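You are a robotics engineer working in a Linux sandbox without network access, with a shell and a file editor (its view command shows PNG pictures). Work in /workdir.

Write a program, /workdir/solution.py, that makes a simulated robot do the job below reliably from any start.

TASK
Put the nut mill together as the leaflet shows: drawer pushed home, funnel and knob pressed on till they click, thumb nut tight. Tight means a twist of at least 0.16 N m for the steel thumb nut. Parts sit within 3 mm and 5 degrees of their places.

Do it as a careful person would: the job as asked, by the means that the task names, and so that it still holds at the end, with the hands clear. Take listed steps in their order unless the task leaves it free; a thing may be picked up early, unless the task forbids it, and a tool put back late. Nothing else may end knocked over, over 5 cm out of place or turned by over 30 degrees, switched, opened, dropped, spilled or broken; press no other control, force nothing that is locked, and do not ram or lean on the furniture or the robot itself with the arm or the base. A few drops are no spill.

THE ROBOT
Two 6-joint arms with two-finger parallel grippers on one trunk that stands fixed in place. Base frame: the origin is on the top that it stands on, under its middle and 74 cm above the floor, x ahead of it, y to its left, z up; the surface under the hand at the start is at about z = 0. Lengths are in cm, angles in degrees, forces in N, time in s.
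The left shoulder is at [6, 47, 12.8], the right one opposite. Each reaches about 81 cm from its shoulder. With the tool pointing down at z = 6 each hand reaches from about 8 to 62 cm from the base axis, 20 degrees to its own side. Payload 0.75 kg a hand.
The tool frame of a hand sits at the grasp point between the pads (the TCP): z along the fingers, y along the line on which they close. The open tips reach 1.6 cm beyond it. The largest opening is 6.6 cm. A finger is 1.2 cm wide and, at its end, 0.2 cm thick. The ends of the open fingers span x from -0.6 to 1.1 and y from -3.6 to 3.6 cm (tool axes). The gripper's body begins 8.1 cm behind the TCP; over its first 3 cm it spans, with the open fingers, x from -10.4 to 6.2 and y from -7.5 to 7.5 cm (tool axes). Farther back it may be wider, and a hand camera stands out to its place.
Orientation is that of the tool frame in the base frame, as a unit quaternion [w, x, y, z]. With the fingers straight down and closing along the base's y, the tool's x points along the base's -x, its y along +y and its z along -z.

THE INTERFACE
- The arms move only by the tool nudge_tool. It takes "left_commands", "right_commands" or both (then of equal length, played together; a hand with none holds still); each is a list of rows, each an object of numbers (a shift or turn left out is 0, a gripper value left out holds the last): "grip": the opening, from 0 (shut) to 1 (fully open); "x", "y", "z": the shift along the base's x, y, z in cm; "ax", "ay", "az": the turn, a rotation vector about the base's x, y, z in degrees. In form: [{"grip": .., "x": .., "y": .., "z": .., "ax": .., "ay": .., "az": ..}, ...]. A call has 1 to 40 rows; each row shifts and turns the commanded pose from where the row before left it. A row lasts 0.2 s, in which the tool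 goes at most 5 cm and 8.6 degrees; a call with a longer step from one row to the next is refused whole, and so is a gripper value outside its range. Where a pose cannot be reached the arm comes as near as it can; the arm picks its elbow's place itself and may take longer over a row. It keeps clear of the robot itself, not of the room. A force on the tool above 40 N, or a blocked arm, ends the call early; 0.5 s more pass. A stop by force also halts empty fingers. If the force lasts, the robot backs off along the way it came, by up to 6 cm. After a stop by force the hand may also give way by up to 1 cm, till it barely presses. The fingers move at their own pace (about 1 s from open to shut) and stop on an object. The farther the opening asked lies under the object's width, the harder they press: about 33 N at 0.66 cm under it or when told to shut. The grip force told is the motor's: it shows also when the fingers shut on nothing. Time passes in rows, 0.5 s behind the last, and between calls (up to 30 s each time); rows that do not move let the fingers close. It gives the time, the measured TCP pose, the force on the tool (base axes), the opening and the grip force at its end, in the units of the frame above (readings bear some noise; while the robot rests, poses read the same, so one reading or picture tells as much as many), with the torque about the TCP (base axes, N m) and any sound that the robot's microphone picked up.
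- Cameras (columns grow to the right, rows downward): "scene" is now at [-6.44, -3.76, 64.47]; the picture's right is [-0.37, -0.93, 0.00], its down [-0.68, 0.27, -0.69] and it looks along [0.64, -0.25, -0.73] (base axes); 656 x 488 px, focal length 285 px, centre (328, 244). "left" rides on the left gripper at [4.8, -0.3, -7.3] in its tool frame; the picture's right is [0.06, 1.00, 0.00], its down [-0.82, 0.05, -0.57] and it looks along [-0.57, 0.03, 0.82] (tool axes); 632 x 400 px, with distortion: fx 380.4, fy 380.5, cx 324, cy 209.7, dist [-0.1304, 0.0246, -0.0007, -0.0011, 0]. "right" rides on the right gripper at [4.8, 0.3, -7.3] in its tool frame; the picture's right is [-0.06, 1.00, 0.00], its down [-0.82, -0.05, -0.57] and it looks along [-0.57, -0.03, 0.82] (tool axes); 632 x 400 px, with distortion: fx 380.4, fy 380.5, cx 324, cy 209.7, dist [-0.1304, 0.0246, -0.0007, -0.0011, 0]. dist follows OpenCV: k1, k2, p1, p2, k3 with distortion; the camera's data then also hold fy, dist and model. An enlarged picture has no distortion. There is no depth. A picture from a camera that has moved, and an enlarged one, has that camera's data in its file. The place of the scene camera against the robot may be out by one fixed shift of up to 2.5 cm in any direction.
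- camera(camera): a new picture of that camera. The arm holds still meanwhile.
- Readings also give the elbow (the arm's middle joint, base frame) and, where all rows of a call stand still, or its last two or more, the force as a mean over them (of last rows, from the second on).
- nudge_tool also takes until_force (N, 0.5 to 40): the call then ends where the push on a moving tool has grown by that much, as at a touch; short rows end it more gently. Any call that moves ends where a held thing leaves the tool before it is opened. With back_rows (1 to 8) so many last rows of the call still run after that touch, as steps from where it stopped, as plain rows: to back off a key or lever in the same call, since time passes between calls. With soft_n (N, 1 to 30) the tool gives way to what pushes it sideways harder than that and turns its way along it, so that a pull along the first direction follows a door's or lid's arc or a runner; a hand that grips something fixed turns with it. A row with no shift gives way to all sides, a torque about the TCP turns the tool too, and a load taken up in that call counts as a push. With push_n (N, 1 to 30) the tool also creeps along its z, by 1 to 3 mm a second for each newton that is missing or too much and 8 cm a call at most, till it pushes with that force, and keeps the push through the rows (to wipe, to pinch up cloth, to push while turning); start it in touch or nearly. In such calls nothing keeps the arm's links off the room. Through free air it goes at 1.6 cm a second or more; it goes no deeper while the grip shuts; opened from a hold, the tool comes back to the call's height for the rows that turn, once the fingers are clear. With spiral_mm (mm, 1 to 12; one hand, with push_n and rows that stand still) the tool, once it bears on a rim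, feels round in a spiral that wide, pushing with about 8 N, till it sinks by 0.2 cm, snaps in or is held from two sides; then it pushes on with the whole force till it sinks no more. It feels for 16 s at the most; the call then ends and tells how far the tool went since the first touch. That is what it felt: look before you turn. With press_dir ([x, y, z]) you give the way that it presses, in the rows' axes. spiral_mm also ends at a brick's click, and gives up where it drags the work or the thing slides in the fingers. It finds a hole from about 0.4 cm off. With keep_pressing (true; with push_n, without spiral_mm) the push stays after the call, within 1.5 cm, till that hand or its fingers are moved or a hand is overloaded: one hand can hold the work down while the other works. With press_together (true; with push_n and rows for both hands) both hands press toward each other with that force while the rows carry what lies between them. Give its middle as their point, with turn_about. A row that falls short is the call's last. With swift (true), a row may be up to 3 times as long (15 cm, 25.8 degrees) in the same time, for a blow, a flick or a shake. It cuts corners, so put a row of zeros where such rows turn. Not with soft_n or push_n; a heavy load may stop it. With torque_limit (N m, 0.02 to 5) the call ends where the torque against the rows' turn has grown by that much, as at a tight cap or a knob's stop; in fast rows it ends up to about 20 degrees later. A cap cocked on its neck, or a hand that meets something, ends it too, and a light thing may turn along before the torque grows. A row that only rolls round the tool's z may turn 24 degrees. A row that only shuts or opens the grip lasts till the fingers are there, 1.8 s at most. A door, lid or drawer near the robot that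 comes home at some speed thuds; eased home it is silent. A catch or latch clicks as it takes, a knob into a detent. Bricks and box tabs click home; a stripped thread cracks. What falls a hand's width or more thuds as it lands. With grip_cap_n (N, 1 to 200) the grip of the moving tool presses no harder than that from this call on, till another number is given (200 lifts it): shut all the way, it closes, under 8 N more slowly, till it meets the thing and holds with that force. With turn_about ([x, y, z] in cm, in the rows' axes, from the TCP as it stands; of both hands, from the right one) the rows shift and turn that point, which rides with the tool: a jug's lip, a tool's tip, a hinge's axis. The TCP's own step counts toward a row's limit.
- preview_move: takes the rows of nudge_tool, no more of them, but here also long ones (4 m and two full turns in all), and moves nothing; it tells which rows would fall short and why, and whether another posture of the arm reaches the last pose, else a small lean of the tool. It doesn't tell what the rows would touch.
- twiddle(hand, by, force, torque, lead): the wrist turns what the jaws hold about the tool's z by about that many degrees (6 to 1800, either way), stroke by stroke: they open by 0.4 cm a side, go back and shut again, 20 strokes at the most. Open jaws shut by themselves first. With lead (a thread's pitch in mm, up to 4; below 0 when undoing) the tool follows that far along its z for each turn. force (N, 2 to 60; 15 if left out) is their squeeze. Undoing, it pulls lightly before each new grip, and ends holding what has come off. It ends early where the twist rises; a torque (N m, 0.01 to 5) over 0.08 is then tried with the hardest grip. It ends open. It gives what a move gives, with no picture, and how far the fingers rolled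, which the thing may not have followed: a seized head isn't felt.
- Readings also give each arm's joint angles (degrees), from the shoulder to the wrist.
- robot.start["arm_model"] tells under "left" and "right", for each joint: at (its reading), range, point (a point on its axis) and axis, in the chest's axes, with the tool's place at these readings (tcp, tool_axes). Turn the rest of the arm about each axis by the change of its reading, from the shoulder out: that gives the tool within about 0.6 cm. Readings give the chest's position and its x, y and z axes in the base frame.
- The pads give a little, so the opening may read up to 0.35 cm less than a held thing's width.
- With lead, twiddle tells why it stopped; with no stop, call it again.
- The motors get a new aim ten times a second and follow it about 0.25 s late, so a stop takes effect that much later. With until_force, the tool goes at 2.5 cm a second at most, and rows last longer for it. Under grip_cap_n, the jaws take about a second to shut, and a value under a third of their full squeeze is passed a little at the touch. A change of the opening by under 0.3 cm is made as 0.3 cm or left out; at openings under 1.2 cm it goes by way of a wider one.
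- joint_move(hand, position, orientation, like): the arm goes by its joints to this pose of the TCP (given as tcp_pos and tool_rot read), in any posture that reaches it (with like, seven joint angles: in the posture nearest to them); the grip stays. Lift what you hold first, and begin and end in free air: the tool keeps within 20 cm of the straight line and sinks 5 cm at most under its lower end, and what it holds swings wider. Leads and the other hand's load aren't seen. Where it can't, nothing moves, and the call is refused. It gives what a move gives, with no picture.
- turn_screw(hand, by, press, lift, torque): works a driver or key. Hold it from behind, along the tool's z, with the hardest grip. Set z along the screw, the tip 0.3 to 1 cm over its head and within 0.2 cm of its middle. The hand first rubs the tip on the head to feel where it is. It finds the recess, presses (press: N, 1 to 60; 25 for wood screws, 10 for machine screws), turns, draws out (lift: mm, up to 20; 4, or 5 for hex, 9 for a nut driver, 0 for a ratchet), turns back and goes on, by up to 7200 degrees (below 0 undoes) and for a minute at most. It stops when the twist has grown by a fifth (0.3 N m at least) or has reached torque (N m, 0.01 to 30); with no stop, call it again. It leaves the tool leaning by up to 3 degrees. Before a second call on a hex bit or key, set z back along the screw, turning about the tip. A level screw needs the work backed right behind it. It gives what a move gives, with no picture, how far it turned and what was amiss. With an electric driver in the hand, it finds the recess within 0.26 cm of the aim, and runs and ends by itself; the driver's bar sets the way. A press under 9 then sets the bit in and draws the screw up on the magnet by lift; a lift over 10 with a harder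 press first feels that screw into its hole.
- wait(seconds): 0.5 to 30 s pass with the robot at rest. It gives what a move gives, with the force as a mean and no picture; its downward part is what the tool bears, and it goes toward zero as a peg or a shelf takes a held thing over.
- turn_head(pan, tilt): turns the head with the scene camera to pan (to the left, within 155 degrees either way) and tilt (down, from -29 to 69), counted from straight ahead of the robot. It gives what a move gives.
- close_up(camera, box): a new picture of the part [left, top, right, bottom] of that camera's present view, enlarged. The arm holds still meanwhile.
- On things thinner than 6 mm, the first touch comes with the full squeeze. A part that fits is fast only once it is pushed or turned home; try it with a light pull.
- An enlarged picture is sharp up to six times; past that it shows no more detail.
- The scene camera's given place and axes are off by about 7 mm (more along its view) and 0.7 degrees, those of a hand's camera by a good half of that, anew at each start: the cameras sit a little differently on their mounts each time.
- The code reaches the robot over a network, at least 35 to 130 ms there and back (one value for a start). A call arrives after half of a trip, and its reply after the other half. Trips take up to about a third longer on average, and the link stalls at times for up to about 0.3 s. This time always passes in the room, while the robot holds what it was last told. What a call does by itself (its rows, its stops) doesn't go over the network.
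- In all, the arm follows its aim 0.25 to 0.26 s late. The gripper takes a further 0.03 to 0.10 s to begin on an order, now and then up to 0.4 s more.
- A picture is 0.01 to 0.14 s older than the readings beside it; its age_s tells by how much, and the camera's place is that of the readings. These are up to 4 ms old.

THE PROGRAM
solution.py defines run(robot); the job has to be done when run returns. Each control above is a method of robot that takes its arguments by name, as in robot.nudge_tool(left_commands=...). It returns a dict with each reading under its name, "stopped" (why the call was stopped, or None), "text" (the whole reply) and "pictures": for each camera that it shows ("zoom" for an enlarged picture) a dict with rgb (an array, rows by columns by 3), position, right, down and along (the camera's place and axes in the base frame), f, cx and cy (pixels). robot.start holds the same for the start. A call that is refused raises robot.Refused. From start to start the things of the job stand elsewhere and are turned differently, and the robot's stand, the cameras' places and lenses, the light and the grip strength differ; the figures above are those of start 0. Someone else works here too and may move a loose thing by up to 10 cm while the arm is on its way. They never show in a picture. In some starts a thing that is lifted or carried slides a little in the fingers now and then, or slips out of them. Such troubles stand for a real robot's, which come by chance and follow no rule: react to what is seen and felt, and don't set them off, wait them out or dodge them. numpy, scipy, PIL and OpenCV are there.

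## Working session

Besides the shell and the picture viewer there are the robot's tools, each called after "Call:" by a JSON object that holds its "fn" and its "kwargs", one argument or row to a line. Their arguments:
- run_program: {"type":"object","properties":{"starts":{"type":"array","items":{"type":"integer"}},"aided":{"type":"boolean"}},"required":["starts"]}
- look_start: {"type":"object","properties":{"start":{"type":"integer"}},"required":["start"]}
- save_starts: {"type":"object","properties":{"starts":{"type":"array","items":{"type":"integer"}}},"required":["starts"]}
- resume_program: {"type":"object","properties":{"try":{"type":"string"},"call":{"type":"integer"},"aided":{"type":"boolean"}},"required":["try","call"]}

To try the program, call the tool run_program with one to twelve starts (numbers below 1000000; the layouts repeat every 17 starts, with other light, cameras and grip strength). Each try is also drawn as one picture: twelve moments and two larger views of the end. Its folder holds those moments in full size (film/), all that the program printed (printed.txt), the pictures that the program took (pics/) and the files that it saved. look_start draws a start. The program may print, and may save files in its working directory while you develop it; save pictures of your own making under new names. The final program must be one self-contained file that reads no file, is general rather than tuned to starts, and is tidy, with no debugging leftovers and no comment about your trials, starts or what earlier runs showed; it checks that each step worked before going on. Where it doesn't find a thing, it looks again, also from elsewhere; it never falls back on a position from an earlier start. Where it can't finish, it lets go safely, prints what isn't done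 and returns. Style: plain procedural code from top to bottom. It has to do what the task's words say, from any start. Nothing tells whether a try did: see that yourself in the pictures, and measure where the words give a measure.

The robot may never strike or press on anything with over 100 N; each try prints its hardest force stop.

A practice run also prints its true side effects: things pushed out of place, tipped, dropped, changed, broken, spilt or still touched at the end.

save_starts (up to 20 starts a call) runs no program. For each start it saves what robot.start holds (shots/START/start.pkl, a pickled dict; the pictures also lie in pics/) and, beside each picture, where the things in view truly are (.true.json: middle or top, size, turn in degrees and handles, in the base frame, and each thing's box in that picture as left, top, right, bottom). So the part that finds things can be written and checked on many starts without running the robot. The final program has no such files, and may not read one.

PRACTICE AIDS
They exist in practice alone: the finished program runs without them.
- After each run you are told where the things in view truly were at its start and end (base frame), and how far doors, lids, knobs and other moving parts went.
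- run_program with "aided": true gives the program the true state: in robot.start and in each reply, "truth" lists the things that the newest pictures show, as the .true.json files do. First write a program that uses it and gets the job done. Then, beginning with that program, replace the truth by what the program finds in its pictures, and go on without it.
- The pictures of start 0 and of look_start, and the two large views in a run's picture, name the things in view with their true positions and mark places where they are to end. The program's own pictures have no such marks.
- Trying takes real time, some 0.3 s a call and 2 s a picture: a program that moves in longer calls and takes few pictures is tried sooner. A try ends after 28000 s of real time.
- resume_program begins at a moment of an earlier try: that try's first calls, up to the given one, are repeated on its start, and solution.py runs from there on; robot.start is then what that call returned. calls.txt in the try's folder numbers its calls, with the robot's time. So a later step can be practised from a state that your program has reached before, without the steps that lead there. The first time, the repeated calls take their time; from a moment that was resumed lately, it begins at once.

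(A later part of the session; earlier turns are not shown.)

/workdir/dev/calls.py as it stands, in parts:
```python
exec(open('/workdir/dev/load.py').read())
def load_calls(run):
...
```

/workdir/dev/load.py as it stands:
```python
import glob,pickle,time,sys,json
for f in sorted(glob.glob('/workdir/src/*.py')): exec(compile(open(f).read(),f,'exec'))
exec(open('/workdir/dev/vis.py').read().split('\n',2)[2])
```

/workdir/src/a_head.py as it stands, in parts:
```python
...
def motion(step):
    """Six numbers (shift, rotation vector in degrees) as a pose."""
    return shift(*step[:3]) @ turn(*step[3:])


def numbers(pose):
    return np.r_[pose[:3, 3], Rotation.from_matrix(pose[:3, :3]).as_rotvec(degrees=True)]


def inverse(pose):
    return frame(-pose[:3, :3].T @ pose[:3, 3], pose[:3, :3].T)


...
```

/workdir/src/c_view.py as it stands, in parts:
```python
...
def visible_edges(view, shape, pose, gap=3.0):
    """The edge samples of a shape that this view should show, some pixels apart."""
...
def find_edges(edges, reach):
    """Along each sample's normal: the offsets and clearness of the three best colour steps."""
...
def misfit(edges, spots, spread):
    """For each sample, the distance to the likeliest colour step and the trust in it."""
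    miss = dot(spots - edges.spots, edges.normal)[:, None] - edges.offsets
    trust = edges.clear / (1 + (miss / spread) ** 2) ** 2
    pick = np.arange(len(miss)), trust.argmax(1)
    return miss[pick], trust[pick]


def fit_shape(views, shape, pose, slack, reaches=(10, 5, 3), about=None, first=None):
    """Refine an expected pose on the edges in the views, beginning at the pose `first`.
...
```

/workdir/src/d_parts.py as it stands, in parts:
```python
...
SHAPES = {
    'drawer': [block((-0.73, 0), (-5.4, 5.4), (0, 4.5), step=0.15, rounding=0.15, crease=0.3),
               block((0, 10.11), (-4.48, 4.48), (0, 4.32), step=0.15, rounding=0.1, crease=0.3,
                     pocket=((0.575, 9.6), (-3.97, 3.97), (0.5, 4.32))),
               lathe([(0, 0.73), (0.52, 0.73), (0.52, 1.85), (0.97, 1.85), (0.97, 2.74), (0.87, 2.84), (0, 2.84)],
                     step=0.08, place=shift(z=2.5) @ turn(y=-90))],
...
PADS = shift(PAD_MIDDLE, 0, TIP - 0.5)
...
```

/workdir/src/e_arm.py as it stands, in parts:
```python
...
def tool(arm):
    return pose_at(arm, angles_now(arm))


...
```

View /workdir/pics/a.png

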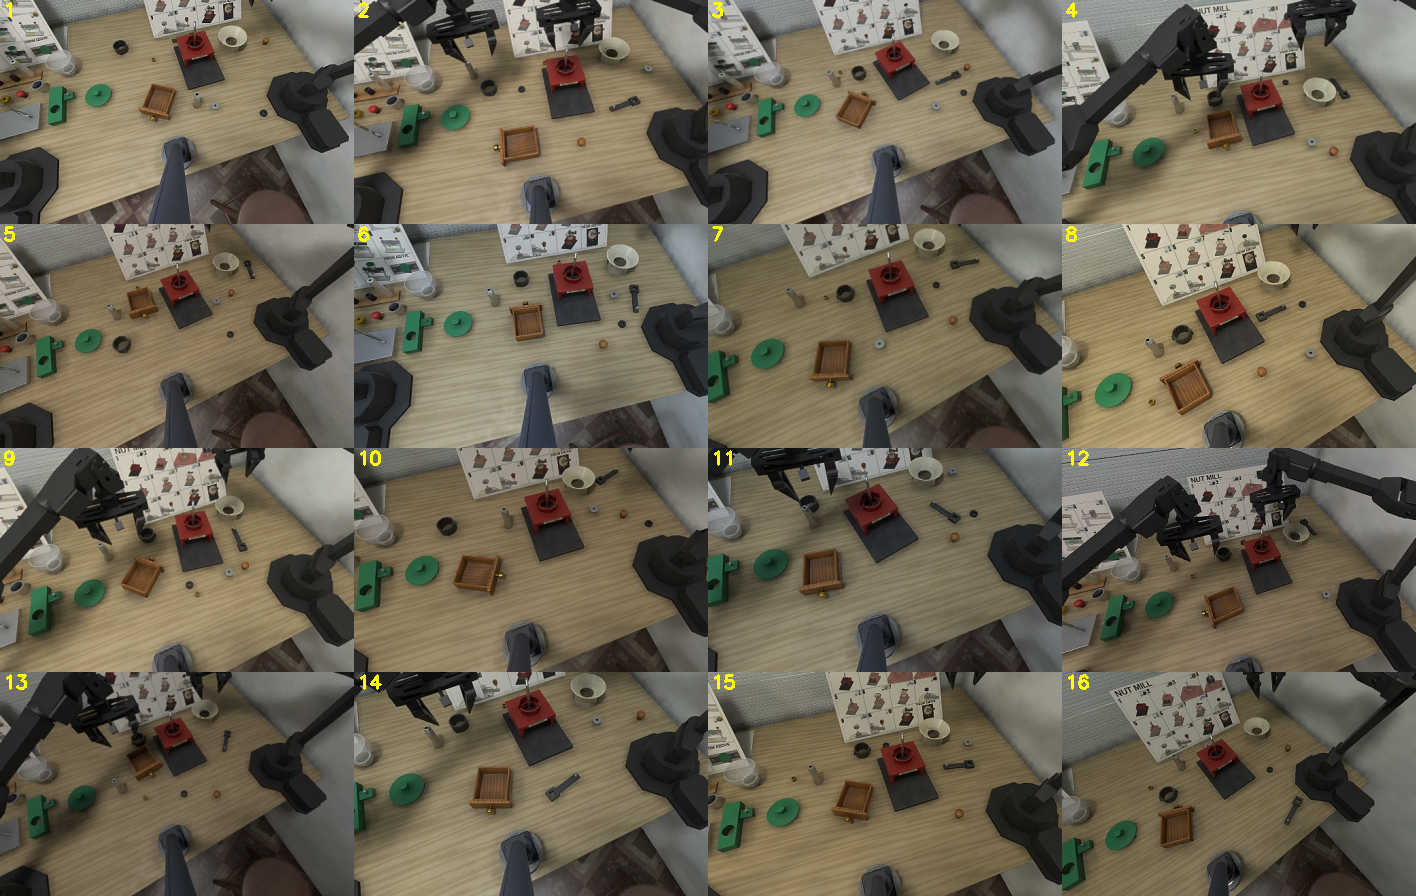

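```bash
cd /workdir && cat dev/vis.py | head -70; cat > dev/views.py <<'EOF'
exec(open('/workdir/dev/load.py').read())
import zlib
np.set_printoptions(precision=2, suppress=True, linewidth=220)
def load_view(f):
    d=pickle.loads(zlib.decompress(open(f,'rb').read())); v=SimpleNamespace(**d.pop('view'))
    v.rgb=v.rgb.astype(np.float32); v.free=v.free.astype(np.float32); v.soft=cv2.GaussianBlur(v.rgb,(0,0),1.0); return v,SimpleNamespace(**d)
def over(view,items,tag=''):
    im=np.clip(255*(view.rgb/255)**.75,0,255).astype(np.uint8)
    for shape,pose in items:
        e=visible_edges(view,shape,pose,gap=4)
        if len(e.point)<1: continue
        find_edges(e,3); m,t=misfit(e,e.spots,1.0)
        for u,mm,tt in zip(e.spots,m,t):
            x,y=np.round(u).astype(int); im[y:y+2,x:x+2]=(0,255,0) if abs(mm)<1.5 and tt>.02 else (255,0,255)
    cv2.putText(im,tag,(3,16),0,.55,(255,255,0),1); return im[...,::-1].copy()
def montage(ims,cols,sc,out='/workdir/pics/a.png'):
    ims=[cv2.resize(i,None,fx=sc,fy=sc,interpolation=cv2.INTER_AREA) for i in ims]
    w=max(i.shape[1] for i in ims); h=max(i.shape[0] for i in ims)
    W=np.zeros((h*((len(ims)+cols-1)//cols),w*cols,3),np.uint8)
    for k,i in enumerate(ims): W[k//cols*h:k//cols*h+i.shape[0],k%cols*w:k%cols*w+i.shape[1]]=i
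    cv2.imwrite(out,W)
EOF
cat > dev/t1.py <<'EOF'
exec(open('/workdir/dev/views.py').read())
ims=[]
for n in (249,251,283,285):
    v,d=load_view('/workdir/runs/018_start0/v%04d.pkz'%n); pads=v.tool@PADS; exp=v.tool@d.grip; t0=time.time()
    sl=[.5,.15,.5,5,6,8 if d.name=='cone' else 3]
    fs=[]
    for st in [np.zeros(6)]+[s*k*np.eye(6)[i] for i,k in ((0,.4),(2,.4),(3,5),(4,6)) for s in (1,-1)]:
        f=fit_shape([v],SHAPES[d.name],exp,sl,(20,14,10,6,4,3),about=pads,first=pads@motion(st)@inverse(pads)@exp); fs.append(f)
    f=max(fs,key=lambda f:f.support); print(d.name,np.array([f.support for f in fs]),numbers(inverse(pads)@f.pose@inverse(exp)@pads),time.time()-t0)
    ims.append(over(v,[(SHAPES[d.name],f.pose)]))
montage(ims,2,1)
EOF
python3 dev/t1.py
```

```text
import sys,pickle
for f in ('a_head','b_solid','c_view'): exec(open('/workdir/src/%s.py'%f).read())
from PIL import Image
np.set_printoptions(precision=3, suppress=True, linewidth=200)
def draw(view,items,scale=1,gain=1.0,crop=None):
    im=np.clip(view.rgb*gain,0,255).astype(np.uint8)
    im=cv2.resize(im,None,fx=scale,fy=scale,interpolation=cv2.INTER_CUBIC) if scale!=1 else im.copy()
    allp=[]
    for shape,pose in items:
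        e=visible_edges(view,shape,pose,gap=4)
        if len(e.point)<1: continue
        find_edges(e,3); m,t=misfit(e,e.spots,1.0); allp.append(e.spots)
        for u,mm,tt in zip(e.spots,m,t):
            col=(0,255,0) if abs(mm)<1.5 and tt>.02 else (255,0,255)
            x,y=np.round((u+.5)*scale-.5).astype(int); im[max(y,0):y+(2 if scale>1 else 1),max(x,0):x+(2 if scale>1 else 1)]=col
    if crop and allp:
        p=np.vstack(allp)*scale; c=(p.min(0)+p.max(0))/2; h=max((p.max(0)-p.min(0)).max()/2*1.2,40)
        M=np.array([[crop/2/h,0,crop/2-c[0]*crop/2/h],[0,crop/2/h,crop/2-c[1]*crop/2/h]])
        im=cv2.warpAffine(im,M,(crop,crop),flags=cv2.INTER_AREA)
    return im
def sheet(ims,path,cols=3,labels=None):
    w=max(i.shape[1] for i in ims); h=max(i.shape[0] for i in ims)
    W=np.zeros((h*((len(ims)+cols-1)//cols),w*cols,3),np.uint8)
    for k,i in enumerate(ims):
        i=i.copy()
        if labels: cv2.putText(i,str(labels[k]),(3,14),0,.45,(255,255,0),1)
        W[k//cols*h:k//cols*h+i.shape[0],k%cols*w:k%cols*w+i.shape[1]]=i
    Image.fromarray(W).save(path)
def dimfit(make,P,free,groups,slack,rounds=4,reach=(8,5,3,3),psig=0.3,verbose=True):
    """groups: list of [views,pose]; fits dims + per-group poses"""
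    P=dict(P); P0=dict(P); nf=len(free); slack=np.array(slack,float); fi=np.flatnonzero(slack); centres=[g[1] for g in groups]
    for rd in range(rounds):
        rc=reach[min(rd,len(reach)-1)]
        cache={};data=[]
        for gi,g in enumerate(groups):
            for v in g[0]:
                ex=getattr(v,'ex',{}); key=str(ex)
                if key not in cache: cache[key]=make({**P,**ex}),[make({**P,**ex,k:P[k]+1e-5}) for k in free]
                shape,shapes=cache[key]
                e=visible_edges(v,shape,g[1])
                if len(e.point)<6: continue
                find_edges(e,rc); eye=moved(inverse(g[1]),v.pose[:3,3])
                J=np.zeros((len(e.point),nf+len(fi)*len(groups))); n0=len(all_edges(shape,eye)[0])
                for k,s in enumerate(shapes):
                    pt=all_edges(s,eye)[0]
                    if len(pt)==n0: J[:,k]=np.clip(dot(pixels(v,moved(g[1],pt[e.index]))-e.spots,e.normal)/1e-5,-2000,2000)
                for k,a in enumerate(fi):
                    J[:,nf+gi*len(fi)+k]=dot(pixels(v,moved(g[1]@motion(np.eye(6)[a]*1e-4),e.point))-e.spots,e.normal)/1e-4
                data.append((e,J))
        x=np.zeros(J.shape[1]); x0=np.r_[[P[k]-P0[k] for k in free],np.concatenate([numbers(inverse(c)@g[1])[fi] for c,g in zip(centres,groups)])]
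        pr=np.diag(np.r_[[psig]*nf,np.tile(slack[fi],len(groups))]**-2.)
        for sp in np.geomspace(rc/2,max(rc/5,.8),6):
            H=pr.copy(); b=pr@(x+x0); ms=[]
            for e,J in data:
                m,t=misfit(e,e.spots+(J@x)[:,None]*e.normal,sp); w=t*e.weight/(4*sp*sp)
                H+=(J.T*w)@J; b+=(J.T*w)@m; ms.append(np.where(t>.02,m,9))
            x-=np.linalg.solve(H,b)
        for k,n in enumerate(free): P[n]+=x[k]
        for gi,g in enumerate(groups):
            d=np.zeros(6); d[fi]=x[nf+gi*len(fi):][:len(fi)]; g[1]=g[1]@motion(d)
    ms=np.concatenate(ms); sd=np.sqrt(np.diag(np.linalg.inv(H)))
    if verbose:
        print('n',len(ms),'inl',np.mean(abs(ms)<1.5).round(2),'rms',np.sqrt(np.mean(ms[abs(ms)<1.5]**2)).round(2))
        print(', '.join('%s=%.3f(%.3f)'%(n,P[n],sd[k]) for k,n in enumerate(free)))
    return P
cone [0.71 0.4  0.71 0.39 0.71 0.42 0.35 0.72 0.4 ] [-0.05  0.   -0.04  0.01 -0.86 -7.62] 0.7991957664489746
cone [0.32 0.73 0.36 0.73 0.28 0.32 0.27 0.39 0.65] [-0.   -0.01  0.84  0.02  0.14 -1.18] 0.7811379432678223
funnel [0.56 0.54 0.52 0.57 0.53 0.2  0.53 0.53 0.58] [ 0.42 -0.04  0.08 -1.23 -2.06  1.44] 1.0900609493255615
funnel [0.69 0.69 0.55 0.69 0.69 0.63 0.56 0.57 0.69] [-0.06  0.12  0.1   1.    0.37  0.06] 1.1130552291870117
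```

View /workdir/pics/a.png

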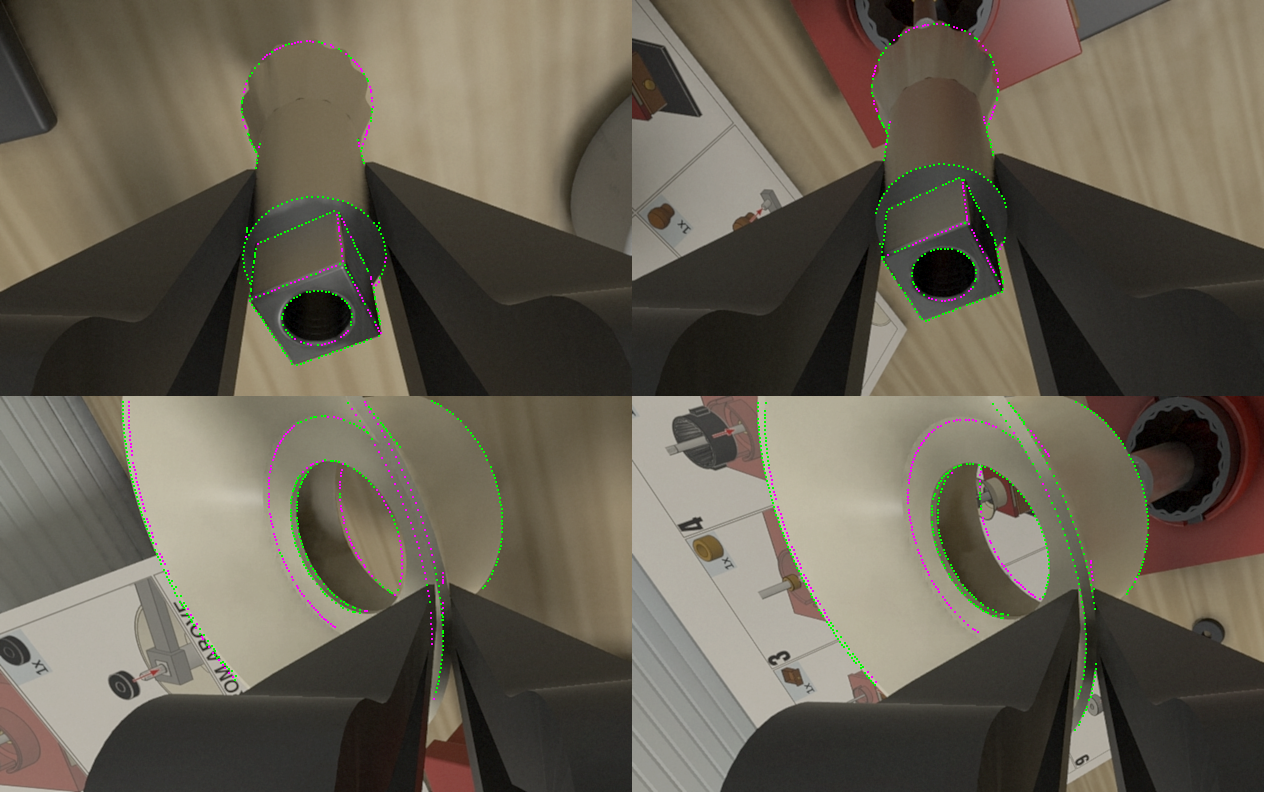

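```bash
cd /workdir; ls; wc -l src/*.py dev/*.py
```

```text
__pycache__
dev
pics
runs
shots
solution.py
src
start0
    73 src/a_head.py
   178 src/b_solid.py
   139 src/c_view.py
   133 src/d_parts.py
   292 src/e_arm.py
   196 src/f_look.py
   210 src/h_hold.py
   167 src/i_fit.py
    46 dev/base.py
    30 dev/cal0.py
    21 dev/calls.py
    58 dev/debug.py
    16 dev/e1.py
    26 dev/e2.py
    36 dev/e3.py
    33 dev/e4.py
    14 dev/e5.py
    19 dev/e6.py
    27 dev/e7.py
    10 dev/e8.py
    26 dev/e9.py
    21 dev/fb.py
    33 dev/fb2.py
     5 dev/fb3.py
    29 dev/fe.py
    34 dev/ff.py
    21 dev/ff2.py
    21 dev/fp.py
    44 dev/hooks.py
    21 dev/kin.py
    28 dev/lay.py
     3 dev/load.py
    13 dev/ml.py
    12 dev/mont.py
    14 dev/ov.py
    25 dev/parts.py
    21 dev/plan_test.py
    11 dev/plot.py
    25 dev/pts.py
    12 dev/sv.py
    11 dev/t1.py
    21 dev/views.py
    65 dev/vis.py
  2240 total
```

```bash
cd /workdir; cat src/a_head.py src/b_solid.py src/c_view.py
```

```text
"""Assemble the nut mill: drawer, bush, ring, cone, funnel, crank, washer, thumb nut, knob.

Lengths are in cm and poses are 4x4 matrices. Every part is described by a small
solid model whose edges are fitted to the pictures.
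"""
import itertools
from types import SimpleNamespace

import cv2
import numpy as np
from scipy.optimize import least_squares
from scipy.spatial.transform import Rotation


# ---------------------------------------------------------------- geometry

def frame(at=(0, 0, 0), rot=None):
    pose = np.eye(4)
    pose[:3, 3] = at
    if rot is not None:
        pose[:3, :3] = rot
    return pose


def shift(x=0.0, y=0.0, z=0.0):
    return frame((x, y, z))


def turn(x=0.0, y=0.0, z=0.0):
    """The pose that turns by this rotation vector, in degrees."""
    return frame(rot=cv2.Rodrigues(np.radians([float(x), float(y), float(z)]))[0])


def motion(step):
    """Six numbers (shift, rotation vector in degrees) as a pose."""
    return shift(*step[:3]) @ turn(*step[3:])


def numbers(pose):
    return np.r_[pose[:3, 3], Rotation.from_matrix(pose[:3, :3]).as_rotvec(degrees=True)]


def inverse(pose):
    return frame(-pose[:3, :3].T @ pose[:3, 3], pose[:3, :3].T)


def moved(pose, points):
    return np.asarray(points, float) @ pose[:3, :3].T + pose[:3, 3]


def unit(vectors):
    return vectors / (np.linalg.norm(vectors, axis=-1, keepdims=True) + 1e-12)


def dot(a, b):
    return np.sum(a * b, axis=-1)


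def wrap(angle, period=360.0):
    return (angle + period / 2) % period - period / 2


def heading(pose):
    return np.degrees(np.arctan2(pose[1, 0], pose[0, 0]))


def lean(pose):
    return np.degrees(np.arccos(np.clip(pose[2, 2], -1, 1)))


def standing(x, y, yaw=0.0, z=0.0):
    return shift(x, y, z) @ turn(z=yaw)


# ---------------------------------------------------------------- solid models
# An edge sample is a row: point, tangent, the normals of the two faces that meet
# there, the radius of the rounding, and its weights as an outline and as a crease.

def edge_rows(points, tangent, first, second, *rest):
    columns = [np.broadcast_to(part, points.shape) for part in (points, tangent, first, second)]
    return np.hstack(columns + [np.tile(rest, (len(points), 1))])


def box_edges(low, high, side, step, *rest):
    rows, axes = [], np.eye(3)
    for along in range(3):
        a, b = (along + 1) % 3, (along + 2) % 3
        count = max(2, round((high[along] - low[along]) / step))
        for sa, sb in itertools.product((-1, 1), repeat=2):
            points = np.zeros((count, 3))
            points[:, along] = np.linspace(low[along], high[along], count + 2)[1:-1]
            points[:, a] = high[a] if sa > 0 else low[a]
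            points[:, b] = high[b] if sb > 0 else low[b]
            first = sa * axes[a] * (1 if a == 2 else side)
            second = sb * axes[b] * (1 if b == 2 else side)
            if side > 0 or along == 2 or (sa if a == 2 else sb) > 0:
                rows.append(edge_rows(points, axes[along], first, second, *rest))
    return np.vstack(rows)


def block(x, y, z, step=0.3, rounding=0.0, outline=1.0, crease=0.0, pocket=None, inner=1.0):
    """A box, with an optional box-shaped pocket that is open upward."""
    low, high = np.array([x, y, z], float).T
    rows = box_edges(low, high, 1, step, rounding, outline, crease)
    if pocket is not None:
        pocket = np.array(pocket, float).T
        rows = np.vstack([rows, box_edges(*pocket, -1, step, rounding, inner * outline, inner * crease)])
    return SimpleNamespace(kind='block', low=low, high=high, pocket=pocket, rows=rows, place=np.eye(4))


def lathe(profile, step=0.15, place=None, outline=1.0, crease=1.0, sides=1.0, slot=0.0):
    """A turned solid. The profile (radius, height) runs up the outside and down the inside."""
    profile = np.array(profile, float)
    run = np.roll(profile, -1, 0) - profile
    normals = unit(np.c_[run[:, 1], -run[:, 0]])
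    rows = []
    for (radius, z), before, after in zip(profile, np.roll(normals, 1, 0), normals):
        if radius > 0:
            angles = np.linspace(0, 2 * np.pi, 4 * round(radius * 1.6 / step + 1), endpoint=False)
            out = np.c_[np.cos(angles), np.sin(angles), 0 * angles]
            first, second = (out * n[0] + [0, 0, n[1]] for n in (before, after))
            sharp = crease * (before @ after < 0.8)
            rows.append(edge_rows(out * radius + [0, 0, z], np.cross([0, 0, 1], out),
                                  first, second, 0.0, outline, sharp))
    rows = np.vstack(rows)
    return SimpleNamespace(kind='lathe', profile=profile, run=run, normals=normals, step=step, sides=sides,
                           slot=slot, rows=rows[np.abs(rows[:, 0]) >= slot],
                           place=np.eye(4) if place is None else place)


def wire(points, weight=1.0):
    """An edge that is drawn through these points and hides nothing."""
    points = np.asarray(points, float)
    rows = edge_rows(points, unit(np.gradient(points, axis=0)), 0.0, 0.0, 0.0, weight, weight)
    return SimpleNamespace(kind='wire', rows=rows, place=np.eye(4))


def circle(radius, z, step=0.05, weight=1.0):
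    angles = np.arange(0, 2 * np.pi, step / radius)
    return wire(np.c_[radius * np.cos(angles), radius * np.sin(angles), z + 0 * angles], weight)


def screen(*corners):
    """A triangle that hides what lies behind it and has no edges of its own."""
    return SimpleNamespace(kind='screen', corners=np.array(corners, float), place=np.eye(4))


def side_lines(solid, eye):
    """Where the sight lines graze the flanks of a turned solid."""
    rows = []
    for (radius, z), run, normal in zip(solid.profile, solid.run, solid.normals):
        if normal[0] > 0.05:
            cosine = (radius - normal[1] * (eye[2] - z) / normal[0]) / (np.hypot(*eye[:2]) + 1e-9)
            share = np.linspace(0, 1, round(np.hypot(*run) / solid.step) + 3)[1:-1, None]
            for side in (-1, 1):
                angle = np.arctan2(eye[1], eye[0]) + side * np.arccos(np.clip(cosine, -1, 1))
                out, up = np.array([np.cos(angle), np.sin(angle), 0]), np.array([0, 0, 1.0])
                along, face = out * run[0] + up * run[1], out * normal[0] + up * normal[1]
                weight = solid.sides * (abs(cosine) < 0.98 and abs(radius * out[0]) >= solid.slot)
                rows.append(edge_rows(out * radius + up * z + share * along, unit(along),
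                                      face, face, 0.0, weight, weight))
    return rows


def slab_span(low, high, origin, ray):
    ray = np.where(np.abs(ray) < 1e-9, 1e-9, ray)
    one, two = (low - origin) / ray, (high - origin) / ray
    return np.maximum(np.minimum(one, two).max(1), 0), np.minimum(np.maximum(one, two).min(1), 1)


def blocks_sight(solid, points, eye):
    """Which of the points the solid hides from the eye (both in its shape's frame)."""
    back = inverse(solid.place)
    origin = moved(back, points)
    ray = moved(back, eye) - origin
    if solid.kind == 'screen':
        corner, (one, two) = solid.corners[0], solid.corners[1:] - solid.corners[0]
        basis = np.linalg.inv([one, two, np.cross(one, two)])
        origin, ray = (origin - corner) @ basis, ray @ basis
        t = -origin[:, 2] / (ray[:, 2] + 1e-12)
        u, v = (origin[:, :2] + t[:, None] * ray[:, :2]).T
        return (t > 0) & (t < 1) & (u >= 0) & (v >= 0) & (u + v <= 1)
    if solid.kind == 'block':
        enter, leave = slab_span(solid.low, solid.high, origin, ray)
        hit = enter < leave
        if solid.pocket is not None:
            first, last = slab_span(solid.pocket[0] - 1e-3, solid.pocket[1] + 1e-3, origin, ray)
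            hit &= (first > enter) | (last < leave)
        return hit
    hit = np.zeros(len(origin), bool)
    for (radius, z), (wider, higher) in zip(solid.profile, solid.run):
        if radius == 0 and wider == 0:
            continue
        higher = higher if abs(higher) > 1e-3 else 1e-3
        r0, r1 = radius + wider / higher * (origin[:, 2] - z), wider / higher * ray[:, 2]
        a = dot(ray[:, :2], ray[:, :2]) - r1 * r1
        b = dot(origin[:, :2], ray[:, :2]) - r0 * r1
        square = b * b - a * (dot(origin[:, :2], origin[:, :2]) - r0 * r0)
        for sign in (-1, 1):
            t = (-b + sign * np.sqrt(np.maximum(square, 0))) / (a + 1e-12)
            share = (origin[:, 2] + t * ray[:, 2] - z) / higher
            hit |= ((square > 0) & (t > 0) & (t < 1) & (share >= 0) & (share <= 1)
                    & (np.abs(origin[:, 0] + t * ray[:, 0]) >= solid.slot))
    return hit


def hidden(things, points, eye):
    """Which points lie behind one of the things, given as (shape, pose)."""
    mask = np.zeros(len(points), bool)
    for shape, pose in things:
        back = inverse(pose)
        local, local_eye = moved(back, points), moved(back, eye)
        for solid in shape:
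            if solid.kind != 'wire':
                mask |= blocks_sight(solid, local, local_eye)
    return mask


def all_edges(shape, eye):
    """Points, tangents, weights and probes (just off the surface) of a shape's edges."""
    found = []
    for solid in shape:
        local = moved(inverse(solid.place), eye)
        rows = np.vstack([solid.rows] + (side_lines(solid, local) if solid.kind == 'lathe' else []))
        point, tangent, first, second = (rows[:, i:i + 3] for i in (0, 3, 6, 9))
        rounding, outline, crease = rows[:, 12:].T
        sight, between = local - point, unit(first + second)
        faces = (dot(first, sight) > -1e-6).astype(int) + (dot(second, sight) > -1e-6)
        across = unit(np.cross(tangent, sight))
        across *= np.sign(dot(across, between))[:, None]
        outward = np.where(faces[:, None] == 1, across, between)
        seen = point + rounding[:, None] * (outward - between / (dot(between, first)[:, None] + 1e-9))
        found.append((moved(solid.place, seen), tangent @ solid.place[:3, :3].T,
                      outline * (faces == 1) + crease * (faces == 2),
                      moved(solid.place, point + 0.02 * (between + unit(sight)))))
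    return [np.concatenate(column) for column in zip(*found)]



def surface_points(shape, spacing=0.45):
    """A thin cloud of points on a shape, for keeping the hands off it."""
    clouds = []
    for solid in shape:
        rows = [solid.rows]
        if solid.kind == 'lathe':
            for angle in range(0, 180, 10):
                rows += side_lines(solid, 1e3 * turn(z=angle)[:3, 0])
        clouds.append(moved(solid.place, np.vstack(rows)[:, :3]))
    cloud = np.vstack(clouds)
    cloud = cloud[np.argsort(-cloud[:, 2])]
    return cloud[np.unique(np.round(cloud / spacing), axis=0, return_index=True)[1]]

# ---------------------------------------------------------------- pictures

def make_view(picture):
    rotation = Rotation.from_matrix(np.c_[picture['right'], picture['down'], picture['along']])
    rgb = np.asarray(picture['rgb'], np.float32)
    return SimpleNamespace(
        rgb=rgb, soft=cv2.GaussianBlur(rgb, (0, 0), 1.0), size=np.array(rgb.shape[1::-1]),
        pose=frame(picture['position'], rotation.as_matrix()), blockers=[],
        free=np.ones(rgb.shape[:2], np.float32),
        focal=np.array([picture['f'], picture.get('fy', picture['f'])]),
        centre=np.array([picture['cx'], picture['cy']]) - 0.5, dist=picture.get('dist'))


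def pixels(view, points, camera=None):
    local = moved(inverse(view.pose if camera is None else camera), points)
    flat = np.clip(local[..., :2] / np.maximum(local[..., 2:], 1e-3), -1.6, 1.6)
    if view.dist is not None:
        k1, k2, p1, p2, k3 = view.dist
        x, y = flat[..., 0], flat[..., 1]
        r2 = x * x + y * y
        gain = 1 + r2 * (k1 + r2 * (k2 + r2 * k3))
        flat = np.stack([x * gain + 2 * p1 * x * y + p2 * (r2 + 2 * x * x),
                         y * gain + p1 * (r2 + 2 * y * y) + 2 * p2 * x * y], -1)
    return flat * view.focal + view.centre


def in_picture(view, spots, margin=4):
    return np.all((spots > margin) & (spots < view.size - 1 - margin), axis=-1)


def colours(image, spots):
    """The image's values at these spots, interpolated."""
    grid = np.asarray(spots, np.float32).reshape(len(spots), -1, 2)
    values = cv2.remap(image, grid, None, cv2.INTER_LINEAR, borderMode=cv2.BORDER_REPLICATE)
    return values.reshape(spots.shape[:-1] + image.shape[2:])


def visible_edges(view, shape, pose, gap=3.0):
    """The edge samples of a shape that this view should show, some pixels apart."""
    eye = view.pose[:3, 3]
    point, tangent, weight, probe = all_edges(shape, moved(inverse(pose), eye))
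    spots = pixels(view, moved(pose, point))
    index = np.flatnonzero((weight > 0) & in_picture(view, spots))
    index = index[~hidden([(shape, pose)] + view.blockers, moved(pose, probe[index]), eye)]
    index = index[np.unique(np.round(spots[index] / gap) @ [1, 10000], return_index=True)[1]]
    along = unit(pixels(view, moved(pose, point[index] + 0.01 * tangent[index])) - spots[index])
    return SimpleNamespace(view=view, index=index, point=point[index], weight=weight[index],
                           spots=spots[index], normal=along[:, ::-1] * [1, -1])


def find_edges(edges, reach):
    """Along each sample's normal: the offsets and clearness of the three best colour steps."""
    offsets = np.arange(-reach - 2, reach + 3.0)
    along = edges.normal[:, ::-1] * [1, -1]
    line = edges.spots[:, None] + offsets[:, None] * edges.normal[:, None]
    strip = sum(colours(edges.view.soft, line + side * along[:, None]) for side in (-2, 0, 2)) / 3
    step = np.linalg.norm(strip[:, 2:] - strip[:, :-2], axis=2)
    before, peak, after = step[:, :-2], step[:, 1:-1], step[:, 2:]
    clear = peak / (peak + 6 + 0.08 * strip[:, 2:-2].mean(2))
    clear *= (peak > before) & (peak >= after) & (peak > 0.25 * peak.max(1, keepdims=True))
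    clear = np.clip((clear - 0.2) / 0.6, 0, 1)
    where = offsets[2:-2] + 0.5 * (before - after) / np.minimum(before - 2 * peak + after, -1e-6)
    best = np.argsort(-clear, axis=1)[:, :3]
    edges.offsets, edges.clear = np.take_along_axis(where, best, 1), np.take_along_axis(clear, best, 1)


def misfit(edges, spots, spread):
    """For each sample, the distance to the likeliest colour step and the trust in it."""
    miss = dot(spots - edges.spots, edges.normal)[:, None] - edges.offsets
    trust = edges.clear / (1 + (miss / spread) ** 2) ** 2
    pick = np.arange(len(miss)), trust.argmax(1)
    return miss[pick], trust[pick]


def fit_shape(views, shape, pose, slack, reaches=(10, 5, 3), about=None, first=None):
    """Refine an expected pose on the edges in the views, beginning at the pose `first`.

    slack is the doubt along and about the axes of the frame `about` (else the shape's own).
    The result's support is the share of the shape's edges that the pictures bear out.
    """
    slack, free, probe = np.asarray(slack, float), np.flatnonzero(slack), 1e-3
    about = pose if about is None else about
    local = inverse(about) @ pose
    result = SimpleNamespace(pose=pose if first is None else first, support=0.0, count=0)
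    state = numbers(inverse(about) @ result.pose @ inverse(local))
    prior = np.diag(slack[free] ** -2.0)
    for reach in reaches:
        sets = [visible_edges(view, shape, result.pose) for view in views]
        sets = [edges for edges in sets if len(edges.point) > 5]
        if not sets:
            break
        for edges in sets:
            find_edges(edges, reach)
        weight = np.concatenate([edges.weight for edges in sets])
        normal = np.concatenate([edges.normal for edges in sets])
        for spread in np.geomspace(reach / 2, max(reach / 5, 0.8), 4):
            poses = [about @ motion(state + nudge) @ local for nudge in [0, *(probe * np.eye(6)[free])]]
            spots = [[pixels(edges.view, moved(each, edges.point)) for edges in sets] for each in poses]
            miss, trust = np.hstack([misfit(edges, at, spread) for edges, at in zip(sets, spots[0])])
            slope = np.stack([dot(np.vstack(at) - np.vstack(spots[0]), normal) / probe for at in spots[1:]], 1)
            pull = slope.T * trust * weight / (4 * spread ** 2)
            result.know = pull @ slope + prior
            state[free] -= np.linalg.solve(result.know, pull @ miss + prior @ state[free])
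        result.pose, result.count = about @ motion(state) @ local, len(weight)
        result.support = np.sum(weight * (np.abs(miss) < 1.5) * (trust > 0.02)) / weight.sum()
    return result


def edge_field(view, shrink):
    """Per pixel of a reduced picture, the direction of the colour step as a doubled angle."""
    small = cv2.resize(view.rgb, None, fx=1 / shrink, fy=1 / shrink, interpolation=cv2.INTER_AREA)
    small = cv2.GaussianBlur(small, (0, 0), 0.8)
    gx, gy = (cv2.Sobel(small, cv2.CV_32F, *order, scale=0.25) for order in ((1, 0), (0, 1)))
    field = np.dstack([dot(gx, gx) - dot(gy, gy), 2 * dot(gx, gy)])
    power = dot(gx, gx) + dot(gy, gy)
    field /= (power + (6 + 0.1 * small.mean(2)) ** 2)[..., None]
    field *= cv2.resize(view.free, field.shape[1::-1])[..., None]
    return cv2.GaussianBlur(field, (0, 0), 1.0)


def slide_search(view, shape, poses, radius, shrink=2, keep=3):
    """Slide each pose's outline over the picture: the best (score, pose, pixel shift) found."""
    reach = int(radius / shrink) + 1
    field = np.pad(edge_field(view, shrink), ((reach, reach), (reach, reach), (0, 0)))
    found = []
    for pose in poses:
        edges = visible_edges(view, shape, pose, gap=2.0 * shrink)
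        score = np.zeros((2 * reach + 1, 2 * reach + 1), np.float32)
        nx, ny = edges.normal.T
        cells = np.round((edges.spots + 0.5) / shrink - 0.5).astype(int)
        for (x, y), a, b in zip(cells, edges.weight * (nx * nx - ny * ny), edges.weight * 2 * nx * ny):
            window = field[y:y + 2 * reach + 1, x:x + 2 * reach + 1]
            score += float(a) * window[..., 0] + float(b) * window[..., 1]
        score /= edges.weight.sum() + 5
        rows, columns = np.nonzero(score >= cv2.dilate(score, np.ones((5, 5))))
        for i in np.argsort(-score[rows, columns])[:keep]:
            found.append((score[rows[i], columns[i]], pose, shrink * np.array([columns[i] - reach, rows[i] - reach])))
    return sorted(found, key=lambda item: -item[0])[:keep]
```

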